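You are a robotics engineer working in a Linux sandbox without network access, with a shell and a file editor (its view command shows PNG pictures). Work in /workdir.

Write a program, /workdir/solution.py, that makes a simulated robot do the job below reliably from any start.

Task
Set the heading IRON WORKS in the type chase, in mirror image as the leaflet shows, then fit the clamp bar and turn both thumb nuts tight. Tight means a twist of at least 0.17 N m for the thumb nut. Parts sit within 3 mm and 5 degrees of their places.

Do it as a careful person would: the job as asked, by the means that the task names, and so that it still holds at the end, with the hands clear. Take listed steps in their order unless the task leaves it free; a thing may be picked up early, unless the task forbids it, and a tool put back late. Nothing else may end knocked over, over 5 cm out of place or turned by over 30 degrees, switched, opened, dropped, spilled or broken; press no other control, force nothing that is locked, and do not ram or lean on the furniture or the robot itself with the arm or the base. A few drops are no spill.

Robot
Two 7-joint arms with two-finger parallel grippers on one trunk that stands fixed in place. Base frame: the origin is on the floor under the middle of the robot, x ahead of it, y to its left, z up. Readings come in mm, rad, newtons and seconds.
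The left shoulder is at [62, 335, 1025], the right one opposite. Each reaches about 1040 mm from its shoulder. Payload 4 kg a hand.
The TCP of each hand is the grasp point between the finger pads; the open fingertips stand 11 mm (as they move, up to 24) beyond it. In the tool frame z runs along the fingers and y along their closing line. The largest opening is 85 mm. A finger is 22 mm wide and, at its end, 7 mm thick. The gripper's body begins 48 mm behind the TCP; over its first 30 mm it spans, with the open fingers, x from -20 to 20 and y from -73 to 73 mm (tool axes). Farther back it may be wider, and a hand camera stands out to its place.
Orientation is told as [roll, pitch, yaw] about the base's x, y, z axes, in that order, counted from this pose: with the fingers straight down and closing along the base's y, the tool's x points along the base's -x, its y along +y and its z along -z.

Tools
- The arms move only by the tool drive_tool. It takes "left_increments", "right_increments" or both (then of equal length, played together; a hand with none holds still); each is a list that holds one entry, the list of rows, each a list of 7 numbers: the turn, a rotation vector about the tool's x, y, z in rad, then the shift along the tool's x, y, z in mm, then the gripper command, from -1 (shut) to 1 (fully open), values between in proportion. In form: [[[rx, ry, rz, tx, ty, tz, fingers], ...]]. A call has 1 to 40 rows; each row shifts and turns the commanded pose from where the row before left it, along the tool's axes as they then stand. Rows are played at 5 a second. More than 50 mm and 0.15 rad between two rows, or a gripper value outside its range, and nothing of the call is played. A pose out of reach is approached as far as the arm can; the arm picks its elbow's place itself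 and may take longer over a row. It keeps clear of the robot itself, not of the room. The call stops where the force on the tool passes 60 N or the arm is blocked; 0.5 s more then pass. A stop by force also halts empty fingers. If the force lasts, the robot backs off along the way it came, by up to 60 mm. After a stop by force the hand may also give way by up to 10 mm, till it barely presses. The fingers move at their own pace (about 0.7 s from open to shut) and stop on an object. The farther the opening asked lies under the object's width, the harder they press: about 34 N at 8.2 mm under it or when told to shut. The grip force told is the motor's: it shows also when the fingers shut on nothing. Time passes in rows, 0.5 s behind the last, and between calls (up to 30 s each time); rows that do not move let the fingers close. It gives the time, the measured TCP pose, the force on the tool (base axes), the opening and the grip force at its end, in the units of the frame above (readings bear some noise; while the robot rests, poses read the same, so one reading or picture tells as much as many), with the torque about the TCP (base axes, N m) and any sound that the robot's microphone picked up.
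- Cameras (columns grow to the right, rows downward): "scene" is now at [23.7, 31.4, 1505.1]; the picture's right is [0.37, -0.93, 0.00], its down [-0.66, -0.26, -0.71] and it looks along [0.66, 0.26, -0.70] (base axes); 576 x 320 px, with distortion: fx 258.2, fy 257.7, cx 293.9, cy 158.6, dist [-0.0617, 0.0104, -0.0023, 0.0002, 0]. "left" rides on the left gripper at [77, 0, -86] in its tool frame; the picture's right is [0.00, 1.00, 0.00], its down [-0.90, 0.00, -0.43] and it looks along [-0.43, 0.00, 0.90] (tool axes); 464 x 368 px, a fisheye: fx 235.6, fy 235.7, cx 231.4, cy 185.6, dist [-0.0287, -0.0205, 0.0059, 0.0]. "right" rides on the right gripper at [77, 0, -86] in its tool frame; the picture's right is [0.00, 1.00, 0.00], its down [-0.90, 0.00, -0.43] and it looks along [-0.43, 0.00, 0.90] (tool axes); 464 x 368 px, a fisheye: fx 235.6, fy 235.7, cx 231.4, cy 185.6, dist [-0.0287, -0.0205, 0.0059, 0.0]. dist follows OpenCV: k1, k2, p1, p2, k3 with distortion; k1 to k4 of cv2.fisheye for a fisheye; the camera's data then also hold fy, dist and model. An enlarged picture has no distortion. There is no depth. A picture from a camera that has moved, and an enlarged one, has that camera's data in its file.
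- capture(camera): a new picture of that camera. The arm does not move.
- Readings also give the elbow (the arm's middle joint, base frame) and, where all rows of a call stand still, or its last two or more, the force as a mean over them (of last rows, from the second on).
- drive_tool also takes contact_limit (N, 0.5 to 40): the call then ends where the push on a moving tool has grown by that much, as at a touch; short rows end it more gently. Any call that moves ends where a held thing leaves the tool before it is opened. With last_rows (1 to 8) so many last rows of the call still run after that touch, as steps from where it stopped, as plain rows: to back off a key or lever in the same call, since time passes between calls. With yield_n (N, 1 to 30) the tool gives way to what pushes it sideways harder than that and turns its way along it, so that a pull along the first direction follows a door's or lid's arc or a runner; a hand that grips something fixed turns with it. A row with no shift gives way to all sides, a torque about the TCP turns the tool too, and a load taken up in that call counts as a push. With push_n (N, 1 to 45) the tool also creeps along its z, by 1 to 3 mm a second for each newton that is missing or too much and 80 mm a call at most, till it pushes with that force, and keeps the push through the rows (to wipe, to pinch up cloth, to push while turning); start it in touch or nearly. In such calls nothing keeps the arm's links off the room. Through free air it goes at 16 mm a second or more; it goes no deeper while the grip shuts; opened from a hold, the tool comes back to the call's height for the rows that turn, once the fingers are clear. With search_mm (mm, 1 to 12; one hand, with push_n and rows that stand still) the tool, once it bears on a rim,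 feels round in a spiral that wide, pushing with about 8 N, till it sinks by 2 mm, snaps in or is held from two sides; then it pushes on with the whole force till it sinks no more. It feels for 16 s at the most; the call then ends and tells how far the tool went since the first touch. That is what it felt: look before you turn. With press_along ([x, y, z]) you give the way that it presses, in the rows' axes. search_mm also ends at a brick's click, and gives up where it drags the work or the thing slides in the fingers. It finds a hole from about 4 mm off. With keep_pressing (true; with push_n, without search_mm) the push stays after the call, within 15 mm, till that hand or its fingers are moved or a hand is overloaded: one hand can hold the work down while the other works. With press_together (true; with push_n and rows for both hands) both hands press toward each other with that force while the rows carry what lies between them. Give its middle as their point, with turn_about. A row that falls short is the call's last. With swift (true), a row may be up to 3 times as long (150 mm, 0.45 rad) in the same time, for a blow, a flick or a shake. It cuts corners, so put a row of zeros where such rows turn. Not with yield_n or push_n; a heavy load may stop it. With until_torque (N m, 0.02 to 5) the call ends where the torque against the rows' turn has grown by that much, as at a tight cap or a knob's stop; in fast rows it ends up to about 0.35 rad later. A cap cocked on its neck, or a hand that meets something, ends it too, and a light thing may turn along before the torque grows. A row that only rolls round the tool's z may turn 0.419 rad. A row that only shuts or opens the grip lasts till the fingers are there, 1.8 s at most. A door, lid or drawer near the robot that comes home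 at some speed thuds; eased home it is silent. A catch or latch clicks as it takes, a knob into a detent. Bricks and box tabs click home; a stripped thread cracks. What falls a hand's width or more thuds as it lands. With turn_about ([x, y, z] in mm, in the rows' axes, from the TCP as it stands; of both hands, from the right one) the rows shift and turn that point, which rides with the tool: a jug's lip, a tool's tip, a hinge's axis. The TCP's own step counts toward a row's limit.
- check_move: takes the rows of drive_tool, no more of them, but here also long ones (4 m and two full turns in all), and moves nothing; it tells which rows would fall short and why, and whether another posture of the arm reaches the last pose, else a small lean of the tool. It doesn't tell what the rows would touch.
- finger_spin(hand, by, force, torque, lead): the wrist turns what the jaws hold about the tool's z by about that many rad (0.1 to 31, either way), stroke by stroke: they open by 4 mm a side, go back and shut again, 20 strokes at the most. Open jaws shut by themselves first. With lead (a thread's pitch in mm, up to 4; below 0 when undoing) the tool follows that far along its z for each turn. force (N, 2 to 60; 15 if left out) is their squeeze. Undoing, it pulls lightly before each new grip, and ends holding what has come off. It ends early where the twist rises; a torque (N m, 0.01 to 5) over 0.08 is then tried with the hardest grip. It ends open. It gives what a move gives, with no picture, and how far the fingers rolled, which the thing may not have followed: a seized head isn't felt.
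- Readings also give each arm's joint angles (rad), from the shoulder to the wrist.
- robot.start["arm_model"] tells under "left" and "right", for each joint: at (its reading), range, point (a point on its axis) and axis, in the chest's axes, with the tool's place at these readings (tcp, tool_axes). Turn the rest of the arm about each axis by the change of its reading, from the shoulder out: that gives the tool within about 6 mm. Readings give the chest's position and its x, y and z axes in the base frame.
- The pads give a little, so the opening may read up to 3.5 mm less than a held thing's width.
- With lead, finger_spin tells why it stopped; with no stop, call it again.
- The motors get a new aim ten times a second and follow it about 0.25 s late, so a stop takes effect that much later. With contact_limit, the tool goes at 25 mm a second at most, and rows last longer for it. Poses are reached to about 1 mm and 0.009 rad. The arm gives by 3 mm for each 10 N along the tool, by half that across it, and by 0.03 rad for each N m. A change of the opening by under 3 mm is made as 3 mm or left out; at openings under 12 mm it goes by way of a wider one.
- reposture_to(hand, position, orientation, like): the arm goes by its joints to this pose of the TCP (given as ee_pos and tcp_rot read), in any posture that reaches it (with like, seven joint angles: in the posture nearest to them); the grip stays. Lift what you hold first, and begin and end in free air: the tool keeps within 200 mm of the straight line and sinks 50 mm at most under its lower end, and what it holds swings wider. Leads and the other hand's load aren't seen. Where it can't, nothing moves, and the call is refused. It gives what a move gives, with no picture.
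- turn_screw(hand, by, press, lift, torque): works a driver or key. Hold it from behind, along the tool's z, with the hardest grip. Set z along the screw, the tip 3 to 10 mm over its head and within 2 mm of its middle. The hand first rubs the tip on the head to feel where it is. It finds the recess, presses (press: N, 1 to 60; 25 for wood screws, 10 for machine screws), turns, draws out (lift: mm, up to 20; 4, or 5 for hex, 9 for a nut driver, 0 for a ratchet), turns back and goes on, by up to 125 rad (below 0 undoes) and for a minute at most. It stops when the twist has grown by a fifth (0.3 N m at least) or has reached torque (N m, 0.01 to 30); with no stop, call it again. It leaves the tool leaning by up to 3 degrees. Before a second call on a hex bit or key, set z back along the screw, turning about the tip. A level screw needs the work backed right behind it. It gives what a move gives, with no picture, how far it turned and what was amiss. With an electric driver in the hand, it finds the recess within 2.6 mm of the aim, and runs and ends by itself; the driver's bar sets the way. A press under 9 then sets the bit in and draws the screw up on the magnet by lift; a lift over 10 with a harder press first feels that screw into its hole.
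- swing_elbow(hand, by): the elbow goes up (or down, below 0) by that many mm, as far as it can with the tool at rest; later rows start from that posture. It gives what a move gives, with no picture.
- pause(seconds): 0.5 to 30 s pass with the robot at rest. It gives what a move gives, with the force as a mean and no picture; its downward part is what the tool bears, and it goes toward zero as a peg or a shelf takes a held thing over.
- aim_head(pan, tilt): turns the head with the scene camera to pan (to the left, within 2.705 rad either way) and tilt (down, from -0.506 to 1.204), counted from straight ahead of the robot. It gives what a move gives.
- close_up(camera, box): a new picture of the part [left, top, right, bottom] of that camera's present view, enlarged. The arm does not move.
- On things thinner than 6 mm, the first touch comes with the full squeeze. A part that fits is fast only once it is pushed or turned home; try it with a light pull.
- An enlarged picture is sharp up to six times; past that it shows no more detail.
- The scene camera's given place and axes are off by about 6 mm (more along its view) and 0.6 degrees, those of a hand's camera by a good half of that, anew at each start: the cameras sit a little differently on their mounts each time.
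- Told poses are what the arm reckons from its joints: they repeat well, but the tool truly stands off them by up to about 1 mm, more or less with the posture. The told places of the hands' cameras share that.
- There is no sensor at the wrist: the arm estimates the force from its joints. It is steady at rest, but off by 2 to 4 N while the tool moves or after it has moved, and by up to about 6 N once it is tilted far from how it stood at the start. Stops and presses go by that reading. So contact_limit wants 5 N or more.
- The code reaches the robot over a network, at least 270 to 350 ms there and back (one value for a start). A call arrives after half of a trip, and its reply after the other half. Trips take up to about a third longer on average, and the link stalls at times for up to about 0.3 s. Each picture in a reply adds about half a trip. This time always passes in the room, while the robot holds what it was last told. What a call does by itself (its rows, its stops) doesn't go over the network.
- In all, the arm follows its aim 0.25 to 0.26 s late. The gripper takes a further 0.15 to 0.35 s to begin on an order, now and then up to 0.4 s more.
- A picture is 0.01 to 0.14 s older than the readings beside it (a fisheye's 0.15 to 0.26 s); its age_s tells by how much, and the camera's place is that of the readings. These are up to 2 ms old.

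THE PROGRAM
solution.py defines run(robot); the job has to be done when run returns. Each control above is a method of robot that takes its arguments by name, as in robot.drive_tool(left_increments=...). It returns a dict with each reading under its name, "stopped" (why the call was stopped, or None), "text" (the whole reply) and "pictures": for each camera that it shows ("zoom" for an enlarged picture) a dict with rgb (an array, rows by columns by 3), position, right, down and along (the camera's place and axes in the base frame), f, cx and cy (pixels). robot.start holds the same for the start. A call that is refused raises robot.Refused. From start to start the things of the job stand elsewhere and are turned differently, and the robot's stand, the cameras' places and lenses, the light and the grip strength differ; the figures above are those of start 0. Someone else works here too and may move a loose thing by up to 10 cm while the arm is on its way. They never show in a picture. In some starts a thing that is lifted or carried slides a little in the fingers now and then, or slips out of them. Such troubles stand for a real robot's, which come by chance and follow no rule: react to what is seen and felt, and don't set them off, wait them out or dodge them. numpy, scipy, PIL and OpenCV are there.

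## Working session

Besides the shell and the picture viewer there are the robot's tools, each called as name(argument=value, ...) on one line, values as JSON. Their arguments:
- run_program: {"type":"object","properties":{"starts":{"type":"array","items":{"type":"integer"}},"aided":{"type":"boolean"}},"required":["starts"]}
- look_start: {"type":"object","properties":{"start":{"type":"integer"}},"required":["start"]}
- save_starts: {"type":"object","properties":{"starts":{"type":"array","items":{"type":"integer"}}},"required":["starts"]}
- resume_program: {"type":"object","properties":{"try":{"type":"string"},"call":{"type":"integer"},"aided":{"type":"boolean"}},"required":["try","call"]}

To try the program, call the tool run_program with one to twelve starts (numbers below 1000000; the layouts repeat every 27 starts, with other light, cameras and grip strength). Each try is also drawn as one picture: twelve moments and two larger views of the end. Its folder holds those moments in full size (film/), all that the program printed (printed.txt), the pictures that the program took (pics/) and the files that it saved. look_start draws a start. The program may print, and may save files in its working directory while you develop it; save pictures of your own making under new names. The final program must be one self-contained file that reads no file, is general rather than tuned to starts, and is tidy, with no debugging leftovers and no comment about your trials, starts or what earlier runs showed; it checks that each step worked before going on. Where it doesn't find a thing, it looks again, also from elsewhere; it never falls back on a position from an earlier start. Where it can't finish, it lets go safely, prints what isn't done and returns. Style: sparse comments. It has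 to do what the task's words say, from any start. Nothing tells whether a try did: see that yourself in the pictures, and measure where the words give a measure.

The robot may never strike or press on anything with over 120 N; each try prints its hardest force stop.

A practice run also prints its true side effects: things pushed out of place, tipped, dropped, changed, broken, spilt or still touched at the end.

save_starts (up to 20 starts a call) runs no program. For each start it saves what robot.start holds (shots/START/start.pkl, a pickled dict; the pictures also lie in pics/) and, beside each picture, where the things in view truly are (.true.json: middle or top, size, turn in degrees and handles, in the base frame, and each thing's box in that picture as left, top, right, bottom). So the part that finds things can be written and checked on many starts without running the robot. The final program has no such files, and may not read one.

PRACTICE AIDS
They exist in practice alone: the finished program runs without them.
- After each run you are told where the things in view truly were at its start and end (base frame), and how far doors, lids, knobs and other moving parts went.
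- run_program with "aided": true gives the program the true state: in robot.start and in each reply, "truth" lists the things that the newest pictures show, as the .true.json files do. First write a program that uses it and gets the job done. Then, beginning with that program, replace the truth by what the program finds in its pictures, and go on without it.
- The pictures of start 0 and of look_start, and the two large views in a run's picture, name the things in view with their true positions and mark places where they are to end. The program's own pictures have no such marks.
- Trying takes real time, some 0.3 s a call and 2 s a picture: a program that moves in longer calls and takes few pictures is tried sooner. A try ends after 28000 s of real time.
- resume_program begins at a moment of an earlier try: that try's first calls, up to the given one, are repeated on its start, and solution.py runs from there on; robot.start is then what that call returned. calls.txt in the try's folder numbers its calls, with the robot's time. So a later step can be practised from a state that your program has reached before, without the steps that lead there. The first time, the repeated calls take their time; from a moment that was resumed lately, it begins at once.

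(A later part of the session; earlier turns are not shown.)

```bash
cd /workdir; cat src/e_hands.py; cat dev/dbg.py dev/sum.sh dev/final.py dev/build.py
```

```text
# ---------------------------------------------------------------- picking and placing

class Grasp:
    """A way to hold a part. grip is the hand's pose in the part's frame."""

    def __init__(self, arm, grip, width, spare):
        self.arm, self.grip, self.width, self.spare = arm, grip, width, spare


def pinch(width, x=0.0, y=0.0, z=0.0, yaw=0.0, lean=0.0):
    """The hand's pose with the fingertips at a point, leaning about their closing line."""
    return flat(x, y, z, yaw) @ frame(turn=(0, lean, 0)) @ flat(z=fingertip(width))


def pad_share(length, height, x, z, lean):
    """How much of a face the pads cover with their tips at (x, z) from its middle, as a share of a full grip."""
    u, v = np.meshgrid(np.linspace(-0.47, 0.47, 15) * length - x, np.linspace(-0.47, 0.47, 15) * height - z)
    covered = (abs(u * np.cos(lean) - v * np.sin(lean)) < 11) & (u * np.sin(lean) + v * np.cos(lean) > 0)
    return min(1.0, covered.mean() * length * height / (min(length, 22) * min(height, 13)))


def face_up(part):
    """The axis of a part that points most nearly up."""
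    return max(np.vstack([np.eye(3), -np.eye(3)]), key=lambda axis: part.pose[2, :3] @ axis)


class Handler(Scene):
    """Moves parts about."""

    def __init__(self, robot):
        super().__init__(robot)
        self.grasp = None
        self.lost, self.disturbed = [], False
        self.chance = np.random.default_rng(0)

    def clearance(self, hand, opening, obstacles):
        points = apply(hand, hand_points(round(opening)))
        return min([self.table.room_at(points).min(), 3 * (points[:, 2].min() - self.level)]
                   + [box_distance(apply(inv(pose), points), box).min() for pose, box in obstacles
                      if apart(pose, hand) < 250])

    def slack(self, arm, hand, lift=CARRY):
        return min(arm.slack(hand), arm.slack(raised(hand, lift)))

    def fitting_grips(self, step, chase):
        """The width that the left hand spans to put a part in its place, and the grips that are in reach."""
        place = chase @ step.place
        if step.kind == "nut":
            width, grips = 24, [pinch(24, z=2.5, yaw=self.left.bearing(place[:3, 3]) + PI - yaw_of(place))]
        elif step.kind == "bar":
            width, grips = 46, [pinch(46, 0, 6, 5.5, yaw) for yaw in (PI / 2, -PI / 2)]
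        else:
            half = SHAPES[step.kind].size[0] / 2
            back = max(0.0, 12.5 - half) if step.place[0, 3] + half < WALL - 1 else 0.0
            width, grips = 30, [pinch(30, -back, 0, 11.7, yaw) for yaw in (0, PI)]
        return width, [grip for grip in grips if self.slack(self.left, place @ grip, CARRY - FLOOR) > 0
                       and self.room(place @ grip, width + 6) > 0]

    def workable(self, part, options, obstacles, most=12):
        """Of (cost, arm, grip, width), the grasps that are in reach and have room, best first."""
        rated = []
        for cost, arm, grip, width in sorted(options, key=lambda option: option[0]):
            hand = part.pose @ grip
            slack = self.slack(arm, hand)
            for spare in (12.0, 7.0) if slack > 0 else ():
                room = self.clearance(hand, width + spare, obstacles)
                if room > 1.5 and self.clearance(hand, width, obstacles) > 0.5:
                    cost += self.chance.normal() * min(self.setbacks, 3) - min(room, 6) - min(slack, 30) / 15
                    rated.append((cost - 0.4 * spare, Grasp(arm, grip, width, spare)))
                    break
            if len(rated) >= 5 * most:
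                break
        return [grasp for _, grasp in sorted(rated, key=lambda pair: pair[0])[:most]]

    def direct_grasp(self, part, step, obstacles):
        """A grasp that serves both for picking the part and for fitting it."""
        if not part.upright:
            return None
        arm, options = self.left, []
        width, grips = self.fitting_grips(step, self.chase)
        for grip, turn in itertools.product(grips, np.arange(0, 2 * PI - 0.01, part.shape.period)):
            swing = arm.twist(part.pose @ flat(yaw=turn) @ grip) - arm.twist(self.chase @ step.place @ grip)
            options.append((0.5 * abs(swing), arm, flat(yaw=turn) @ grip, width))
        return next(iter(self.workable(part, options, obstacles, 4)), None)

    def shifting_grasps(self, part, up):
        """Grasps with either hand, leaning if need be, that can leave a part with this axis of its own up."""
        rest = centre_of(part.kind) @ inv(righting(face_up(part)))
        size = abs(part.shape.size @ rest[:3, :3])
        round_sided = part.kind == "nut" and abs(rest[2, 2]) > 0.9
        options = []
        for turn in np.arange(0, 2 * PI - 0.01, PI / 8 if round_sided else PI / 2):
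            axes = rest @ flat(yaw=turn)
            length, width, height = size if abs(np.cos(turn)) > 0.5 else size[[1, 0, 2]]
            if width > 60 or abs(axes[:3, 1] @ up) > 0.1:
                continue
            length = 6 if part.kind == "nut" and width > 20 else length
            rolls = {0.0, 0.1, -0.1, -round(np.arcsin((part.pose @ axes)[2, 1]), 1)}
            offsets = (-30, -15, 0, 15, 30) if part.kind == "bar" else (-5, 0, 5)
            depths = np.maximum(height / 2 - np.array([13, 10, 7, 4]), 2.5 - height / 2)
            for lean, x, z in itertools.product(np.arange(-10, 11) / 10, offsets, set(depths)):
                share = pad_share(length, height, x, z, lean)
                for roll in rolls if share > 0.4 else ():
                    grip = axes @ frame(turn=(roll, 0, 0)) @ pinch(width, x, 0, z, 0, lean)
                    hand, tilt = part.pose @ grip, tilt_of(righting(up) @ grip)
                    if max(tilt_of(hand), tilt) < 1.01 and abs(hand[2, 1]) < 0.45:
                        cost = (6 * (tilt_of(hand) + tilt) + 25 * abs(roll) + 15 * abs(hand[2, 1]) - 8 * share
                                + 6 * abs(x) / max(length, 20))
                        options += [(cost + 2 * (arm is not self.active), arm, grip, width)
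                                    for arm in (self.left, self.right)]
        return self.workable(part, options, self.obstacles(part))

    def free_place(self, part, grasp, up, step=None, keep_off=()):
        """A bare place on the table where this grasp can leave the part, ready for its step."""
        obstacles = self.obstacles(part) + list(keep_off)
        lying = frame(turn=rotation_vector(righting(part.pose[:3, :3] @ up) @ part.pose)) @ inv(centre_of(part.kind))
        lying = raised(lying, -lowest(part.kind, lying))
        if apply(lying @ grasp.grip, hand_points(round(grasp.width)))[:, 2].min() < 1:
            return None
        radius = norm(np.sort(part.shape.size)[1:]) / 2
        grid = np.mgrid[-400:401:15, -500:501:15, 0:1].reshape(3, -1).T + self.spot(self.chase)
        room = np.min([box_distance(apply(inv(pose), grid), box) for pose, box in obstacles], axis=0) - radius
        firm = np.array([cv2.pointPolygonTest(self.firm_ground, (x, y), True) for x, y, _ in grid])
        good = ((room > 12) & (firm > radius - 30) & (self.table.margin(grid) > radius + 20)
                & (norm(grid[:, :2] - self.left.shoulder[:2], axis=1) < STRETCH - 30))
        cost = (norm(grid - part.pose[:3, 3], axis=1) + 0.5 * norm(grid - self.chase[:3, 3], axis=1)
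                - 8 * np.minimum(room, 35 if up[2] > 0.9 else 70) + 20 * self.setbacks * self.chance.normal(size=len(grid)))
        turns = sorted(np.arange(-5, 7) * PI / 6, key=abs)
        for point, turn in itertools.product(grid[good][np.argsort(cost[good])][:150], turns):
            there = Part(part.kind, flat(*point, turn) @ lying)
            hand = there.pose @ grasp.grip
            if (self.slack(grasp.arm, hand) > 5 and self.clearance(hand, grasp.width + 8, obstacles) > 3
                    and (step is None or not there.upright or self.direct_grasp(there, step, obstacles))):
                return there.pose

    def lose(self, part):
        """Notes that a part lies about there, in no known pose."""
        self.lost.append(part)
        self.disturbed |= apart(part.pose, self.chase) < 200

    def pick(self, part, grasp):
        arm, hand = grasp.arm, part.pose @ grasp.grip
        arm.gap = grasp.width + grasp.spare
        if norm(rotation_vector(inv(hand) @ arm.aim)) > 0.15 or apart(hand, arm.aim) > 6:
            self.go(arm, raised(hand, HOVER), arm.gap)
        arm.move(raised(hand, 26), settle=1)
        blocked = arm.drive(hand, contact_limit=8) and arm.pose[2, 3] > hand[2, 3] + 2
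        if not blocked:
            arm.fingers(grasp.width - 10)
        if part in self.loose:
            self.loose.remove(part)
        if blocked or not -2.5 < arm.opening - grasp.width < (2.5 if part.upright else 7):
            arm.fingers(grasp.width + grasp.spare)
            self.lose(part)
            raise Trouble("the fingers met something on the way down" if blocked else "the fingers did not close on it")
        miss = inv(hand) @ arm.pose
        grasp.grip = grasp.grip @ frame(miss[:3, 3] * [1, 0, 1], rotation_vector(miss) * EY)
        self.held, self.grasp = part, grasp

    def bear(self, *poses, **options):
        """Takes the held part through these poses of its own; returns why the arm stopped short, or None."""
        arm, part = self.grasp.arm, self.held
        stopped = arm.drive(*[pose @ self.grasp.grip for pose in poses], **options)
        part.pose = arm.pose @ inv(self.grasp.grip)
        if arm.opening < self.grasp.width - 4 or "left the tool" in (stopped or ""):
            self.held = None
            self.lose(part)
            arm.fingers(self.grasp.width + 4)
            self.rise(arm, 90)
            raise Trouble("it slipped out of the fingers")
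        return stopped

    def aloft(self, pose):
        """A pose of the held part, at the height where it and the hand pass over everything."""
        hand = apply(pose @ self.grasp.grip, hand_points(round(self.grasp.width)))
        return raised(pose, self.level + CARRY - min(lowest(self.held.kind, pose), hand[:, 2].min()))

    def route(self, start, end):
        """The held part's way, which goes round the chase and not over it where that is not much longer."""
        arm, grip = self.grasp.arm, self.grasp.grip
        radius = norm(self.held.shape.size[:2]) / 2
        x, y = SHAPES["chase"].size[:2] / 2 + radius + 5
        abreast = np.clip(apply(inv(self.chase), end[:3, 3])[0], -x, x)
        points = apply(self.chase, [(a, b, 0) for a in (-x, abreast, x) for b in (-y, y)])
        stops = [shifted(end, (point - end[:3, 3]) * [1, 1, 0]) for point in points]
        stops = [stop for stop in stops if arm.slack(stop @ grip) > 0 and self.room(stop @ grip) > 5]
        weight = 12 if self.held.kind == "bar" else 2.5

        def cost(way):
            total = 10.0 * len(way)
            for a, b in itertools.pairwise(way):
                line = apply(inv(self.chase), np.linspace(a[:3, 3], b[:3, 3], 25)) * [1, 1, 0]
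                over = box_distance(line, ((RAIL_END + radius / 2, -55, 0), (100, 55, 0))) < radius - 5
                total += apart(a, b) * (1 + weight * over.mean())
            return total

        return min(([start, *via, end] for n in range(3) for via in itertools.permutations(stops, n)), key=cost)

    def carry(self, pose):
        """Takes the held part to above a pose."""
        arm, grip = self.grasp.arm, self.grasp.grip
        way = self.route(self.aloft(arm.aim @ inv(grip)), self.aloft(pose))
        way = [hand @ inv(grip) for hand in self.clear_way(arm, *[stop @ grip for stop in way])]
        if self.bear(*way, step=28.0) or not arm.arrived():
            raise Trouble("the arm did not get there with it")

    def release(self, spare):
        self.grasp.arm.fingers(self.grasp.arm.opening + spare)
        part, self.held = self.held, None
        return part

    def put_down(self, pose):
        arm = self.grasp.arm
        self.carry(pose)
        self.bear(raised(pose, 16), settle=0)
        self.bear(raised(pose, -0.5), contact_limit=6)
        settled = self.held.pose[2, 3] < pose[2, 3] + 3 and abs(arm.opening - self.grasp.width) < 2
        part = self.release(8.0)
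        part.pose, part.score = pose, 0.6
        if settled and part.upright:
            self.loose.append(part)
        else:
            self.lose(part)
        self.rise(arm)

    def plan_shift(self, part, step, keep_off):
        """A grasp and a place: upright if that can be had, else a quarter turn nearer to it, else as it lies."""
        now = face_up(part)
        ups = [EZ] if now[2] > 0.9 else [EZ, now] if now[2] > -0.9 else [EY, -EY, EX, -EX, now]
        for up in ups if lowest(part.kind, part.pose) < self.level + 4 and max(abs(part.pose[2, :3])) > 0.98 else [now]:
            for grasp in self.shifting_grasps(part, up):
                pose = self.free_place(part, grasp, up, step, keep_off)
                if pose is not None:
                    return grasp, pose
        return None, None

    def shift(self, part, step=None, keep_off=(), depth=0):
        """Moves a part to a free place on the table, or else a neighbour that is in the way of that."""
        grasp, pose = self.plan_shift(part, step, keep_off)
        if grasp is None:
            near = [other for other in self.loose
                    if other is not part and other.kind in NEEDED and apart(other.pose, part.pose) < 90]
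            if near and not depth:
                return self.shift(min(near, key=lambda other: apart(other.pose, part.pose)), None,
                                  [(flat(*self.spot(part.pose)), ((-60, -60, 0), (60, 60, 20)))], 1)
            self.loose.remove(part)
            self.lose(part)
            raise Trouble("there is no way to move it")
        if not self.recheck(part, grasp):
            return self.seek(part.kind, part.pose)
        self.pick(part, grasp)
        self.put_down(pose)

    def take(self, step):
        """Gets a part for this step into the left hand, held as the step needs it."""
        checked = None
        for _ in range(8):
            self.find_lost()
            parts = sorted((p for p in self.loose if p.kind == step.kind), key=lambda p: (p is not checked, -p.score))
            plans = ((part, self.direct_grasp(part, step, self.obstacles(part))) for part in parts)
            part, grasp = next((plan for plan in plans if plan[1]), (None, None))
            if not parts:
                self.seek(step.kind)
            elif grasp is None:
                self.shift(parts[0], step)
            elif part is checked:
                self.pick(part, grasp)
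                return self.match_turn(step)
            elif self.recheck(part, grasp):
                checked = part
            else:
                self.seek(step.kind, part.pose)
        raise Trouble("it could not be picked up")

    def match_turn(self, step):
        """Counts a symmetric part as turned so that the grip on it is one that can fit it."""
        part, grasp = self.held, self.grasp
        grips = self.fitting_grips(step, self.chase)[1]
        turns = [flat(yaw=turn) for turn in np.arange(0, 2 * PI - 0.01, part.shape.period)]
        turn = min(turns, key=lambda turn: min(norm(turn @ grasp.grip - grip) for grip in grips))
        part.pose, grasp.grip = part.pose @ inv(turn), turn @ grasp.grip

    def find_lost(self):
        while self.lost:
            self.seek(self.lost[0].kind, self.lost[0].pose)
            self.lost.pop(0)


import pickle, sys, time, traceback
np.set_printoptions(precision=2, suppress=True, linewidth=220)
LOG=[]; OUT=open('trace.txt','w')
def tr(*a): print(*a,file=OUT,flush=True)
def kind_of(n): return {'type chase':'chase','spacing block':'spacer','clamp bar':'bar','thumb nut':'nut'}.get(n, n[7].upper() if n.startswith('letter') else None)
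class Spy:
    def __init__(s,r): s.r=r; s.start=r.start; s.Refused=r.Refused; s.n=0; s.job=None
    def __getattr__(s,n):
        def f(**k):
            r=getattr(s.r,n)(**k); s.n+=1
            fr=sys._getframe(1); st=[]
            while fr:
                if fr.f_code.co_name not in ('play','drive','move','look','look_round','run','attempt','fit','w','<module>','_run','bear','<genexpr>','<lambda>') and fr.f_code.co_filename==sys._getframe(0).f_code.co_filename: st.append(fr.f_code.co_name)
                fr=fr.f_back
            tag='<'.join(st[:4]); j=s.job
            if n=='close_up':
                a=j.left if k['camera']=='left' else j.right; p=dict(r['pictures']['zoom']); p['rgb']=cv2.imencode('.png',p['rgb'])[1]
                LOG.append(dict(n=s.n,tag=tag,pic=p,truth=r.get('truth'),opening=a.opening,side=a.side,lens=a.lens.copy(),chase=j.chase,level=j.level,done=[STEPS.index(q) for q in j.done],held=j.held and (j.held.kind,j.grasp.grip.copy()),loose=[(p.kind,p.pose,p.score) for p in j.loose],lost=[(p.kind,p.pose) for p in j.lost]))
                tr(s.n,'pic',len(LOG)-1,tag)
            elif n!='check_move':
                h='left' if 'left_increments' in k or k.get('hand')=='left' else 'right'
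                snd=[l for l in r['text'].split('\n') if 'sound' in l.lower() or 'heard' in l.lower()]
                tr(s.n,tag,h[0],'t',r['clock'],r[h+'_ee_pos'],'F',r[h+'_ft_force'],'op',r[h+'_opening'],'q7',round(r[h+'_joint angles'][6],1),(r['stopped'] or '')[:70],*snd,*[f'{q}={r[q]}' for q in ('fingers rolled','strokes') if q in r])
            return r
        return f
def _wrap(name,after):
    old=getattr(Job,name)
    def w(self,*a,**k):
        r=old(self,*a,**k); after(self,r,*a,**k); return r
    setattr(Job,name,w)
def _pp(p): return (p.kind,*[round(float(v),1) for v in p.centre],'up',*[round(float(v),2) for v in p.pose[2,:3]],'yaw',round(float(np.degrees(yaw_of(p.pose)))),'q',round(float(p.score),2))
_wrap('survey',lambda j,r:tr('SURVEY level',round(j.level,2),'lens',j.left.lens,[(p.kind,*map(int,p.pose[:2,3]),round(float(p.score),2)) for p in j.loose]))
_wrap('measure',lambda j,r,s,v,*a:tr('MEASURE',s.name,a,r and (j.offset(s,r),round(float(wrap(yaw_of(inv(j.chase@s.place)@r.pose),r.shape.period))*100,1),'q',round(float(r.score),2))))
_wrap('pose_in_hand',lambda j,r,*a,**k:tr('HOLD',j.held.kind,(r[0]@j.grasp.grip)[:3,3],rotation_vector(r[0]@j.grasp.grip)*100,'q',round(r[1],2)))
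_wrap('track_chase',lambda j,r,*a:tr('CHASE',r,j.chase[:3,3],round(np.degrees(yaw_of(j.chase)),1)))
_wrap('locate',lambda j,r,*a:tr('LOCATE',a[0],r and _pp(j.loose[-1])))
_wrap('lose',lambda j,r,p:tr('LOSE',_pp(p)))
_wrap('recheck',lambda j,r,p,g:tr('RECHECK',r,_pp(p),g.arm.side,g.spare))
_wrap('seek',lambda j,r,k,*a:tr('SEEK',[_pp(p) for p in j.loose if p.kind==k]))
_print=print
def print(*a,**k):
    _print(*a,**k)
    if 'file' not in k: _print('PRINT',*a,file=OUT,flush=True)
_run=run; _init=Job.__init__
def _i(self,robot): _init(self,robot); robot.job=self
Job.__init__=_i
def run(robot):
    t=time.time(); c=time.process_time()
    try: _run(Spy(robot))
    finally: pickle.dump(LOG,open('log.pkl','wb')); tr('real',round(time.time()-t),'cpu',round(time.process_time()-c))
#!/bin/bash
for d in "$@"; do for f in /workdir/runs/$d*/trace.txt; do echo "== $f $(tail -1 $f)"
grep "PRINT\|LOSE\|LOCATE\|SEEK\|RECHECK False\|CHASE False\|stopped in\|close_gap<\|press_bar<\|None\|spin<" $f | grep -v "fit_nut l .*stopped in\|push_along<fit_block" | cut -c1-210; done; done
import sys; sys.path.insert(0,'dev')
from load import *
ims=[]
for d in sys.argv[1:]:
  for f in sorted(glob.glob(f'/workdir/runs/{d}*')):
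    js=sorted(glob.glob(f+'/pics/*_zoom.json'))[-2]; im=cv2.imread(js[:-4]+'png'); s=400/max(im.shape[:2])
    im=cv2.resize(im,None,fx=s,fy=s,interpolation=cv2.INTER_AREA); c=np.zeros((400,400,3),np.uint8); c[:im.shape[0],:im.shape[1]]=im
    cv2.putText(c,f.split('/')[-1],(5,20),0,.6,(0,255,0),2); ims.append(c)
while len(ims)%min(4,len(ims)): ims.append(ims[0]*0)
n=min(4,len(ims)); cv2.imwrite('/tmp/a.png',np.vstack([np.hstack(ims[i:i+n]) for i in range(0,len(ims),n)]))
import glob,sys
extra=sys.argv[1:]
s=''.join(open(f).read() for f in sorted(glob.glob('/workdir/src/[a-y]_*.py'))).rstrip()+'\n'
for f in extra: s+='\n\n'+open(f).read()
open('/workdir/solution.py','w').write(s)
compile(s,'solution.py','exec'); print(len(s.splitlines()),'lines')
```

```bash
cd /workdir; ls runs | tail -22; for f in runs/018*/trace.txt; do echo $f; grep "spin" $f | cut -c1-260; done; cat dev/x2.py; for d in runs/022* runs/023*; do echo $d; cut -c1-400 $d/printed.txt | head -30; done
```

```text
018_start108
018_start109
018_start110
018_start112
018_start113
018_start114
019_start110
020_start110
021_start108
021_start109
021_start110
021_start112
021_start113
021_start114
021_start118
021_start120
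021_start125
021_start133
021_start37
021_start52
022_start112
023_start114
runs/018_start108/trace.txt
327 spin<run_down<fit_nut l t 727.6 [760.9, 332.8, 791.0] F [3.2, 0.5, -2.6] op 35.3 q7 2.7  fingers rolled=15.359 strokes=6
329 spin<run_down<fit_nut l t 800.5 [761.1, 332.9, 788.0] F [-0.3, 0.5, 0.1] op 35.3 q7 2.7  fingers rolled=15.708 strokes=6
331 spin<run_down<fit_nut l t 851.0 [761.3, 332.8, 788.5] F [1.1, 0.4, -2.2] op 35.3 q7 0.3 the twist at the wrist rose to the torque asked for fingers rolled=6.51 strokes=5
345 spin<run_down<fit_nut l t 931.6 [700.4, 335.8, 791.9] F [-0.8, 0.4, -0.2] op 35.6 q7 2.8  fingers rolled=15.708 strokes=6
348 spin<run_down<fit_nut l t 1008.2 [701.3, 335.6, 788.6] F [0.0, 1.2, -2.1] op 35.6 q7 2.1  fingers rolled=17.977 strokes=6
350 spin<run_down<fit_nut l t 1047.1 [701.3, 335.5, 790.9] F [1.0, 1.0, -0.3] op 35.3 q7 0.2 the twist at the wrist rose to the torque asked for fingers rolled=4.014 strokes=4
runs/018_start109/trace.txt
315 spin<run_down<fit_nut l t 683.4 [740.9, 358.9, 792.3] F [0.4, 2.1, -1.3] op 35.3 q7 2.8  fingers rolled=15.533 strokes=6
317 spin<run_down<fit_nut l t 756.8 [741.4, 359.2, 787.5] F [-0.1, 1.5, -1.0] op 35.3 q7 2.8  fingers rolled=15.708 strokes=6
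319 spin<run_down<fit_nut l t 806.6 [741.6, 359.3, 788.2] F [-1.7, 1.9, 0.0] op 35.3 q7 0.4 the twist at the wrist rose to the torque asked for fingers rolled=6.51 strokes=5
347 spin<run_down<fit_nut l t 923.2 [681.6, 349.6, 793.9] F [0.5, 1.6, -0.9] op 35.3 q7 2.8  fingers rolled=15.708 strokes=6
349 spin<run_down<fit_nut l t 996.9 [681.3, 349.2, 786.8] F [-0.8, 1.8, -0.5] op 35.3 q7 2.8  fingers rolled=15.708 strokes=6
351 spin<run_down<fit_nut l t 1047.7 [681.7, 349.6, 788.8] F [-0.6, 1.5, -1.2] op 35.7 q7 0.3 the twist at the wrist rose to the torque asked for fingers rolled=6.493 strokes=5
runs/018_start110/trace.txt
284 spin<run_down<fit_nut l t 637.7 [746.9, 262.7, 790.6] F [1.0, -0.5, 1.5] op 35.7 q7 2.8  fingers rolled=15.533 strokes=6
286 spin<run_down<fit_nut l t 710.8 [746.8, 262.9, 786.1] F [0.4, 0.2, 0.9] op 35.7 q7 2.8  fingers rolled=15.708 strokes=6
288 spin<run_down<fit_nut l t 788.4 [745.6, 263.7, 789.0] F [0.1, -0.8, 0.4] op 35.7 q7 3.1  fingers rolled=10.472 strokes=7
291 spin<run_down<fit_nut l t 885.5 [746.9, 262.9, 788.1] F [-0.7, -0.4, 1.0] op 35.7 q7 -0.1  fingers rolled=11.729 strokes=10
293 spin<run_down<fit_nut l t 928.6 [746.8, 263.3, 790.6] F [0.1, 0.4, 0.6] op 35.7 q7 0.9 the twist at the wrist rose to the torque asked for fingers rolled=4.014 strokes=5
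307 spin<run_down<fit_nut l t 1009.4 [686.8, 264.9, 791.6] F [0.7, 0.3, 1.1] op 35.7 q7 2.8  fingers rolled=15.708 strokes=6
310 spin<run_down<fit_nut l t 1085.7 [686.9, 264.8, 788.2] F [-0.3, 0.0, -0.6] op 35.7 q7 2.0  fingers rolled=17.977 strokes=6
312 spin<run_down<fit_nut l t 1150.2 [687.2, 263.8, 788.7] F [0.6, 0.1, 0.3] op 35.7 q7 1.1  fingers rolled=8.36 strokes=7
314 spin<run_down<fit_nut l t 1200.5 [687.0, 264.5, 789.6] F [-0.3, -1.1, 0.5] op 35.7 q7 1.6 the twist at the wrist rose to the torque asked for fingers rolled=3.124 strokes=7
runs/018_start112/trace.txt
280 spin<run_down<fit_nut l t 600.4 [744.7, 383.1, 791.3] F [1.5, -0.2, 1.5] op 36.4 q7 2.6  fingers rolled=15.359 strokes=6
282 spin<run_down<fit_nut l t 673.4 [745.2, 383.3, 786.6] F [0.6, -0.1, 0.8] op 35.6 q7 2.8  fingers rolled=15.882 strokes=6
284 spin<run_down<fit_nut l t 744.6 [744.9, 382.8, 789.6] F [0.4, -2.4, 0.2] op 35.6 q7 1.7  fingers rolled=11.414 strokes=6
286 spin<run_down<fit_nut l t 795.0 [744.8, 383.2, 789.8] F [1.1, 0.0, 0.3] op 36.0 q7 0.1 it turns too hard, or the strokes slip, at about 0.28 N m fingers rolled=4.328 strokes=6
310 spin<run_down<fit_nut l t 894.5 [686.3, 389.4, 792.0] F [0.4, -0.2, 1.2] op 36.0 q7 2.8  fingers rolled=15.708 strokes=6
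313 spin<run_down<fit_nut l t 971.9 [685.5, 389.1, 788.9] F [0.1, -0.8, 0.9] op 36.0 q7 2.0  fingers rolled=17.977 strokes=6
315 spin<run_down<fit_nut l t 1031.4 [685.4, 389.8, 789.5] F [-0.3, 0.3, 0.9] op 36.0 q7 1.6 the twist at the wrist rose to the torque asked for fingers rolled=8.29 strokes=5
runs/018_start113/trace.txt
298 spin<run_down<fit_nut l t 649.7 [743.3, 252.5, 795.1] F [-0.1, 0.3, 0.9] op 36.5 q7 2.8  fingers rolled=15.533 strokes=6
300 spin<run_down<fit_nut l t 723.6 [742.5, 252.2, 787.8] F [-0.2, 0.2, -0.9] op 35.2 q7 2.8  fingers rolled=15.708 strokes=6
302 spin<run_down<fit_nut l t 778.8 [743.2, 252.2, 788.5] F [-0.4, 0.2, 1.6] op 35.5 q7 1.8 the twist at the wrist rose to the torque asked for fingers rolled=8.762 strokes=5
326 spin<run_down<fit_nut l t 878.6 [683.5, 253.3, 792.8] F [0.2, -1.5, 0.1] op 36.5 q7 2.8  fingers rolled=15.708 strokes=6
329 spin<run_down<fit_nut l t 954.3 [683.0, 253.5, 785.1] F [0.2, 0.4, -0.1] op 35.2 q7 2.0  fingers rolled=17.977 strokes=6
331 spin<run_down<fit_nut l t 992.1 [682.7, 253.8, 789.8] F [-0.5, 0.4, -0.1] op 35.5 q7 0.5 the twist at the wrist rose to the torque asked for fingers rolled=4.241 strokes=4
runs/018_start114/trace.txt
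296 spin<run_down<fit_nut l t 643.2 [668.7, 207.5, 792.5] F [0.9, 2.5, 0.2] op 35.1 q7 2.8  fingers rolled=15.708 strokes=6
298 spin<run_down<fit_nut l t 716.8 [668.1, 207.6, 787.1] F [1.4, 0.9, 2.6] op 35.1 q7 2.8  fingers rolled=15.708 strokes=6
301 spin<run_down<fit_nut l t 759.1 [667.7, 207.2, 791.0] F [2.4, 1.1, 1.9] op 35.1 q7 -0.6 the twist at the wrist rose to the torque asked for fingers rolled=6.528 strokes=4
315 spin<run_down<fit_nut l t 841.1 [728.0, 210.4, 791.1] F [0.8, 1.7, 1.8] op 35.1 q7 2.8  fingers rolled=15.533 strokes=6
317 spin<run_down<fit_nut l t 914.8 [728.1, 210.5, 787.2] F [1.1, 1.3, 1.1] op 35.1 q7 2.8  fingers rolled=15.708 strokes=6
319 spin<run_down<fit_nut l t 964.7 [727.9, 210.7, 787.5] F [1.4, 0.3, 1.4] op 35.1 q7 0.4 the twist at the wrist rose to the torque asked for fingers rolled=6.51 strokes=5
def run(robot):
    t=robot.start['clock']; weak=abs(t-673.4)<5
    j=restore(robot,*(('018_start112',282) if weak else ('018_start114',298))); arm=j.left; step=NUTS[0]
    def truth():
        r=robot.capture(camera='left'); return [t for t in r['truth'] if t['name']=='thumb nut' and t['centre'][2]>760]
    print(truth())
    for tq in (.05,.05,.08,.12,.17,.22,.3,.3,.4,.4,.6,1.0)[:10 if weak else 12]:
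        j.span_nut(step)
        r=robot.finger_spin(hand='left',by=25,force=20,torque=tq,lead=1.25); arm.read(r); arm.aim,arm.gap=arm.pose,arm.opening
        print(tq,r['clock'],r['fingers rolled'],r['strokes'],r['stopped'],arm.roll,[(t['yaw'],t['centre'][2]) for t in truth()],[l for l in r['text'].split('\n') if 'sound' in l or 'heard' in l])
        if arm.roll>2.5: arm.move(arm.aim@flat(yaw=1.5))
runs/022_start112
[{'name': 'thumb nut', 'centre': [745.0, 384.0, 767.0], 'size': [24.0, 24.0, 12.0], 'yaw': 149.0, 'tilt': 0, 'foot_top_z': [761.0, 773.0]}]
0.05 724.9 6.51 5 the twist at the wrist rose to the torque asked for 0.108 [(134.0, 766.0)] []
0.05 738.4 0.0 2 the twist at the wrist rose to the torque asked for 0.113 [(133.0, 766.0)] []
0.08 752.0 0.035 2 the twist at the wrist rose to the torque asked for 0.138 [(132.0, 766.0)] []
0.12 765.7 0.035 2 the twist at the wrist rose to the torque asked for 0.236 [(126.0, 766.0)] []
0.17 779.1 0.035 2 the twist at the wrist rose to the torque asked for 0.349 [(120.0, 766.0)] []
0.22 821.2 4.119 5 the twist at the wrist rose to the torque asked for 0.414 [(119.0, 766.0)] []
0.3 883.8 6.789 8 None 0.894 [(117.0, 766.0)] []
0.3 950.5 11.345 7 None 2.707 [(115.0, 766.0)] []
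0.4 998.4 2.827 6 it turns too hard, or the strokes slip, at about 0.29 N m 1.642 [(114.0, 766.0)] []
0.4 1059.9 7.505 7 None 2.8 [(113.0, 766.0)] []
runs/023_start114
[{'name': 'thumb nut', 'centre': [668.0, 207.0, 767.0], 'size': [24.0, 24.0, 12.0], 'yaw': 4.0, 'tilt': 0, 'foot_top_z': [761.0, 773.0]}]
0.05 761.9 6.074 4 the twist at the wrist rose to the torque asked for -0.979 [(8.0, 766.0)] []
0.05 775.9 0.017 2 the twist at the wrist rose to the torque asked for -0.96 [(6.0, 766.0)] []
0.08 789.6 0.017 2 the twist at the wrist rose to the torque asked for -0.927 [(3.0, 766.0)] []
0.12 803.6 0.017 2 the twist at the wrist rose to the torque asked for -0.892 [(1.0, 766.0)] []
0.17 817.5 0.035 2 the twist at the wrist rose to the torque asked for -0.819 [(-3.0, 766.0)] []
0.22 831.1 0.017 2 the twist at the wrist rose to the torque asked for -0.752 [(-7.0, 766.0)] []
0.3 844.7 0.035 2 the twist at the wrist rose to the torque asked for -0.661 [(-12.0, 766.0)] []
0.3 858.5 0.017 2 the twist at the wrist rose to the torque asked for -0.618 [(-13.0, 766.0)] []
0.4 912.2 7.208 6 the twist at the wrist rose to the torque asked for 0.36 [(-16.0, 766.0)] []
0.4 941.7 3.019 4 the twist at the wrist rose to the torque asked for 0.386 [(-17.0, 766.0)] []
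0.6 1005.9 12.217 6 None 2.834 [(-19.0, 766.0)] []
1.0 1073.2 13.963 5 None 2.707 [(-21.0, 766.0)] []
```

```bash
cd /workdir; ls runs/018_start112 runs/022_start112; cat runs/018_start112/printed.txt; grep -n "spin" runs/018_start112/calls.txt | head; cat dev/xr.py; cat dev/ed.py
```

```text
runs/018_start112:
calls.txt
film
film.png
log.pkl
pics
printed.txt
solution.py
trace.txt

runs/022_start112:
calls.txt
film
film.png
pics
printed.txt
solution.py
All is set and tight.
280:280 600.4 s finger_spin
282:282 673.4 s finger_spin
284:284 744.6 s finger_spin
286:286 795.0 s finger_spin
310:310 894.5 s finger_spin
313:313 971.9 s finger_spin
315:315 1031.4 s finger_spin
import pickle, json, glob
np.set_printoptions(precision=2, suppress=True, linewidth=220)
def restore(robot, folder, call, cls=None):
    d=f'/workdir/runs/{folder}/'
    st=dict(robot.start); pics={}
    for s in ('left','right'):
        p=json.load(open(d+f'pics/000_{s}.json')); p['rgb']=np.zeros((368,464,3),np.uint8); pics[s]=p
    st['pictures']=pics
    class R:
        start=st; Refused=robot.Refused
        def __getattr__(s,n): return getattr(robot,n)
    L=[e for e in pickle.load(open(d+'log.pkl','rb')) if e['n']<=call+3]; e=L[-1]
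    r=R(); r=globals()['Spy'](r) if 'Spy' in globals() else r
    j=Job(r); j.left.lens=[q for q in L if q['side']=='left'][-1]['lens']; j.chase=e['chase']; j.level=e['level']; j.done={STEPS[i] for i in e['done']}
    j.loose=[Part(*q) for q in e['loose']]; j.active=j.left
    views=[]
    for q in L[:5]:
        q['pic']['rgb']=cv2.imdecode(q['pic']['rgb'],1); j.left.opening,op=q['opening'],j.left.opening; views.append(View(q['pic'],j.left)); j.left.opening=op
    c0=[q for q in L if q['chase'] is not None][0]['chase']
    j.table=Table(views,flat(*WORKSPACE[2][:2],j.level),c0)
    l0=[q for q in L if q['loose']][0]['loose']
    j.firm_ground=cv2.convexHull(np.float32([q[1][:3,3] for q in l0]+list(apply(c0,corners(bounds('chase')))))[:,:2].copy())
    if e['held'] and j.left.squeeze>5:
        k,g=e['held']; w=dict(bar=46,nut=24).get(k,30); j.grasp=Grasp(j.left,g,w,12); j.left.gap=w-10
    j.left.look_round(j.spot(j.chase),0.3)
    if j.grasp: j.held=Part(k,j.left.pose@inv(g))
    return j
def sub(f,a,b,n=1):
    s=open(f).read(); assert s.count(a)>=1,(f,a)
    if n==1: assert s.count(a)==1,(f,a,s.count(a))
    open(f,'w').write(s.replace(a,b))
def between(f,a,b,new):
    s=open(f).read(); i=s.index(a); j=s.index(b,i); open(f,'w').write(s[:i]+new+s[j:])
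A,B,C,D,E,F=['/workdir/src/'+n for n in ('a_geom.py','b_vision.py','c_arm.py','d_job.py','e_hands.py','f_job.py')]
```

```bash
cd /workdir; cat src/a_geom.py
```

```text
"""Sets IRON WORKS in the type chase, fits the clamp bar and tightens both thumb nuts."""
import functools
import itertools
import re

import cv2
import numpy as np
from numpy.lib.stride_tricks import sliding_window_view
from numpy.linalg import inv, norm
from scipy import ndimage, sparse

PI = np.pi
EX, EY, EZ = np.eye(3)


# ---------------------------------------------------------------- poses (4 x 4, mm)

def rotation(vector):
    return cv2.Rodrigues(np.array(vector, float))[0]


def rotation_vector(matrix):
    return cv2.Rodrigues(np.array(matrix[:3, :3], float))[0].ravel()


def frame(position=(0, 0, 0), turn=(0, 0, 0)):
    pose = np.eye(4)
    pose[:3, :3] = rotation(turn)
    pose[:3, 3] = position
    return pose


def flat(x=0.0, y=0.0, z=0.0, yaw=0.0):
    return frame((x, y, z), (0, 0, yaw))


def nudge(v):
    """A small motion: a shift in mm, then a turn in hundredths of a radian."""
    return frame(v[:3], np.asarray(v[3:6]) / 100)


def shifted(pose, offset):
    return frame(offset) @ pose


def raised(pose, height):
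    return shifted(pose, (0, 0, height))


def apply(pose, points):
    return np.asarray(points, float) @ pose[:3, :3].T + pose[:3, 3]


def righting(direction):
    """The shortest turn that makes a direction point up."""
    axis = np.cross(direction, EZ)
    return frame(turn=(axis / norm(axis) if norm(axis) > 1e-6 else EX) * np.arctan2(norm(axis), direction[2]))


def yaw_of(pose):
    return np.arctan2(pose[1, 0], pose[0, 0])


def tilt_of(pose):
    return np.arccos(np.clip(pose[2, 2], -1, 1))


def wrap(angle, period=2 * PI):
    return (angle + period / 2) % period - period / 2


def apart(a, b):
    return norm(a[:2, 3] - b[:2, 3])


def corners(box):
    return np.array(list(itertools.product(*zip(*box))), float)


def box_distance(points, box):
    return norm(np.maximum(0, np.maximum(np.subtract(box[0], points), points - np.array(box[1]))), axis=-1)


# ---------------------------------------------------------------- the parts

# Chase frame: on the table under its middle, x toward the end wall, y toward the first line.
FLOOR, RAIL_TOP, WALL, RAIL_END = 10.0, 20.0, 86.0, -40.4
RAIL_IN, RAIL_OUT, LINE_Y = 7.4, 37.6, 22.5
STUD_X, STUD_Y, STUD_TOP, PITCH = -74.0, 30.0, 30.0, 1.25
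HOLE_X = -8.0
LINES = ((LINE_Y, ("spacer", "I", "R", "O", "N", "spacer")), (-LINE_Y, ("W", "O", "R", "K", "S")))
WIDTHS = dict(I=13, R=22, O=26, N=28, W=36, K=24, S=20, E=18, M=32)
BODY, RELIEF = 20.0, 3.0
EITHER, BOTH, OUTLINE = 0, 1, 2


def arc(x, y, a, b, start, end, grow=0.0, power=2.0):
    t = np.radians(np.linspace(start, end, int(abs(end - start) / 12) + 2))
    c, s = (np.sign(v) * abs(v) ** (2 / power) for v in (np.cos(t), np.sin(t)))
    normal = np.stack([b * np.cos(t), a * np.sin(t)], 1)
    return list(np.stack([x + a * c, y + b * s], 1) + grow * normal / norm(normal, axis=1)[:, None])


def glyph_outlines():
    """The mirrored letters from above: outer contours anticlockwise, counters clockwise."""
    def half_turned(points):
        return points + [(-x, -y) for x, y in points]

    def mirrored(points):
        return points + [(-x, y) for x, y in points[::-1]]

    spine = arc(0, 5.4, 6.3, 5.4, -90, 160, 2.2) + arc(0, 5.4, 6.3, 5.4, 160, -90, -2.2)[:-1]
    return dict(
        I=[half_turned([(2.2, -13), (2.2, 13)])],
        R=[[(5.1, -13), (9.5, -13), (9.5, 13)] + arc(-1.1, 5, 8, 8, 90, 248)
           + [(-9.5, -13), (-4.4, -13), (0.8, -3), (5.1, -3)],
           [(5.1, 8.6), (5.1, 1.4)] + arc(-1.1, 5, 3.6, 3.6, 270, 90)],
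        O=[arc(0, 0, 11.5, 13, 0, 360, power=2.5)[1:], arc(0, 0, 7.1, 8.6, 360, 0, power=2.9)[1:]],
        N=[half_turned([(-12.5, -13), (-7.4, -13), (8.1, 6.6), (8.1, -13), (12.5, -13)])],
        W=[mirrored([(0.01, 4.9), (4.9, -13), (9.6, -13), (16.3, 13), (11.7, 13), (7.2, -4.3), (2.3, 13)])],
        K=[[(6.1, -13), (10.5, -13), (10.5, 13), (6.1, 13), (6.1, 2.1), (-3.9, 13), (-9.8, 13), (-0.2, 1.3),
            (-10.1, -13), (-4.6, -13), (3, -2.3), (6.1, -5.3)]],
        S=[half_turned(spine)],
        E=[[(-7.5, -13), (7.5, -13), (7.5, 13), (-7.5, 13), (-7.5, 8.6), (3.1, 8.6), (3.1, 2.2), (-5.3, 2.2),
            (-5.3, -2.2), (3.1, -2.2), (3.1, -8.6), (-7.5, -8.6)]],
        M=[mirrored([(2, -13), (10.1, 5.1), (10.1, -13), (14.5, -13), (14.5, 13), (8.8, 13), (0.01, -6.4)])])


class Shape:
    """Edge samples of a rigid part, each with the normals of the two faces that meet there."""

    def __init__(self, size, period=2 * PI):
        self.size = np.array(size, float)
        self.period = period
        self.box = (self.size * [-0.5, -0.5, 0], self.size * [0.5, 0.5, 1])
        self.solids = []
        self.samples = np.zeros((0, 14))

    def edge(self, a, b, face1, face2, rule=EITHER, weight=1.0, step=2.0):
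        a, b = np.array(a, float), np.array(b, float)
        length = norm(b - a)
        n = max(1, round(length / step))
        if length > 0.3:
            rest = [*(b - a) / length, *face1, *face2, rule, weight]
            self.samples = np.vstack([self.samples] + [[*(a + (b - a) * (i + 0.5) / n), *rest] for i in range(n)])

    def prism(self, contour, bottom, top, rule=EITHER, weight=1.0, step=2.0):
        for a, b in zip(contour, np.roll(contour, -1, 0)):
            side = np.array([b[1] - a[1], a[0] - b[0], 0]) / max(norm(np.subtract(a, b)), 1e-6)
            if top is not None:
                self.edge((*a, top), (*b, top), EZ, side, rule, weight, step)
            if bottom is not None:
                self.edge((*a, bottom), (*b, bottom), side, side, BOTH, weight, step)

    def cuboid(self, low, high, weight=1.0, step=2.0):
        ends = np.array([low, high], float)
        for k, i, j in itertools.product(range(3), (0, 1), (0, 1)):
            u, v = (k + 1) % 3, (k + 2) % 3
            line = ends.copy()
            line[:, u], line[:, v] = ends[i, u], ends[j, v]
            self.edge(*line, np.eye(3)[u] * (2 * i - 1), np.eye(3)[v] * (2 * j - 1), EITHER, weight, step)
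        self.solids.append((low, high))


def chase_shape():
    chase = Shape((200, 110, RAIL_TOP))
    top, lip, plate = RAIL_TOP, RAIL_TOP - 1.7, FLOOR - 1.6

    def edge(*args):
        chase.edge(*args, step=3.0)

    for s in (1, -1):
        edge((-100, 55 * s, 0), (100, 55 * s, 0), s * EY, s * EY, BOTH)
        edge((-100, 54.9 * s, plate), (RAIL_END, 54.9 * s, plate), EZ, s * EY)
        edge((RAIL_END, 54.9 * s, top), (100, 54.9 * s, top), EZ, s * EY)
        for y, side in ((RAIL_IN, s), (RAIL_OUT, -s)):
            slope = (EZ + side * EY) / np.sqrt(2)
            edge((RAIL_END, s * y, lip), (WALL, s * y, lip), slope, side * EY)
            edge((RAIL_END, s * y - 1.7 * side, top), (WALL, s * y - 1.7 * side, top), EZ, slope, EITHER, 0.3)
        for y0, y1 in ((0, 5.5), (40, 54)):
            edge((RAIL_END, s * y0, top), (RAIL_END, s * y1, top), EZ, -EX)
            edge((RAIL_END, s * y0, plate), (RAIL_END, s * y1, plate), EZ, -EX, BOTH, 0.5)
        edge((WALL - 0.5, s * 9, lip), (WALL - 0.5, s * 36, lip), (EZ - EX) / np.sqrt(2), -EX)
        edge((WALL + 1.4, s * 9, top), (WALL + 1.4, s * 36, top), EZ, (EZ - EX) / np.sqrt(2), EITHER, 0.5)
        edge((100 * s, -55, 0), (100 * s, 55, 0), s * EX, s * EX, BOTH)
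        chase.prism(arc(STUD_X, s * STUD_Y, 3, 3, 0, 360)[::2], None, STUD_TOP, EITHER, 0.3)
        chase.solids += [((RAIL_END, s * 46.4 - 8.6, 0), (100, s * 46.4 + 8.6, lip)),
                         ((STUD_X - 4, s * STUD_Y - 4, 0), (STUD_X + 4, s * STUD_Y + 4, STUD_TOP))]
    edge((-99.7, -55, plate), (-99.7, 55, plate), EZ, -EX)
    edge((99.9, -55, top), (99.9, 55, top), EZ, EX)
    chase.solids += [((-100, -55, 0), (100, 55, plate)), ((WALL, -55, 0), (100, 55, lip)),
                     ((RAIL_END, -RAIL_IN, 0), (100, RAIL_IN, lip))]
    return chase


def make_shapes():
    shapes = dict(chase=chase_shape(), spacer=Shape((19.5, 30, 19), PI), bar=Shape((46, 100, 10)),
                  nut=Shape((24, 24, 12), PI / 18))
    for letter, contours in GLYPHS.items():
        half = WIDTHS[letter] / 2
        block = shapes[letter] = Shape((2 * half, 30, BODY), PI if letter in "IONS" else 2 * PI)
        block.cuboid((0.1 - half, -14.9, 0), (half - 0.1, 14.9, BODY), 0.25)
        for contour in contours:
            block.prism(np.array(contour), BODY, BODY + RELIEF, OUTLINE, step=1.5)
    shapes["spacer"].cuboid((-9.6, -14.8, 0), (9.6, 14.8, 19), step=1.5)
    bar, nut = shapes["bar"], shapes["nut"]
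    bar.cuboid((-23, -50, 0), (23, 50, 10), step=3.0)
    bar.edge((19.8, -50, 10), (19.8, 50, 10), EZ, EZ, step=3.0)
    for s in (1, -1):
        bar.prism(arc(HOLE_X, s * STUD_Y, 4.7, 4.7, 360, 0), None, 10, weight=1.5)
    nut.prism(arc(0, 0, 11.1, 11.1, 0, 360), None, 12)
    nut.prism(arc(0, 0, 4.15, 4.15, 360, 0), None, 12)
    nut.prism(arc(0, 0, 11.6, 11.6, 0, 360), 0.7, None, weight=0.5)
    nut.solids.append(((-9, -9, 0), (9, 9, 12)))
    return shapes


GLYPHS = glyph_outlines()
SHAPES = make_shapes()


def height_of(kind):
    return STUD_TOP if kind == "chase" else SHAPES[kind].size[2] + RELIEF * (kind in GLYPHS)


def bounds(kind):
    low, high = SHAPES[kind].box
    return low, np.array([high[0], high[1], height_of(kind)])


def centre_of(kind):
    return flat(z=SHAPES[kind].size[2] / 2)


def lowest(kind, pose):
    return apply(pose, corners(bounds(kind)))[:, 2].min()


class Part:
    def __init__(self, kind, pose, score=1.0):
        self.kind, self.pose, self.score = kind, pose, score
        self.shape = SHAPES[kind]

    @property
    def centre(self):
        return (self.pose @ centre_of(self.kind))[:3, 3]

    @property
    def upright(self):
        return tilt_of(self.pose) < 0.05

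    @property
    def solid(self):
        return self.pose, bounds(self.kind)


# ---------------------------------------------------------------- the hand

# Hand frame: at the TCP, z toward the wrist, y along the closing line, the camera on the side of -x.
TOOL_AXES = np.array([-1.0, 1.0, -1.0])
MOUNT = np.array([[0, 0.90283, 0.43, -77], [1, 0, 0, 0], [0, 0.43, -0.90283, 86.5], [0, 0, 0, 1.0]])
OPEN = 85.0


def fingertip(opening):
    """How far the fingertips stand beyond the TCP."""
    return np.sqrt(57.0 ** 2 - (opening / 2 - 5.3) ** 2) - 32.4


def both_sides(box):
    (x0, y0, z0), (x1, y1, z1) = box
    return [box, ((x0, -y1, z0), (x1, -y0, z1))]


def gripper_boxes(opening):
    y, z = opening / 2, -fingertip(opening)
    return (both_sides(((-11, y, z), (11, y + 7, z + 37)))
            + both_sides(((-7.5, y + 7, z + 6.5), (7.5, y + 13.5, z + 45)))
            + both_sides(((-18, min(y, 17), z + 39), (18, y + 40, 70))) + [((-20, -73, 48), (20, 73, 75))])


@functools.cache
def hand_points(opening):
    """Points on the undersides of the fingers, the gripper's body, the camera and the wrist."""
    boxes = gripper_boxes(opening) + [((-103, -25, 74), (55, 25, 120))]
    boxes += [((-45, -45, z), (45, 45, z + 80)) for z in (150, 230)]
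    return np.array([(x, y, low[2]) for low, high in boxes for x in np.linspace(low[0], high[0], 7)
                     for y in np.linspace(low[1], high[1], 3 if high[1] - low[1] < 10 else 6)])


def pad_shape(opening):
    """The light side faces of the finger pads."""
    pads = Shape((1, 1, 1))
    y, z = opening / 2, -fingertip(opening)
    for s in (1, -1):
        for d in (1.6, 6.8):
            pads.edge((-11, s * (y + d), z + 5), (-11, s * (y + d), z + 34), -EX, -EX)
        for d in (1.8, 36.0):
            pads.edge((-11, s * (y + 2.3), z + d), (-11, s * (y + 6.1), z + d), -EX, -EX, step=0.6)
    return pads
```

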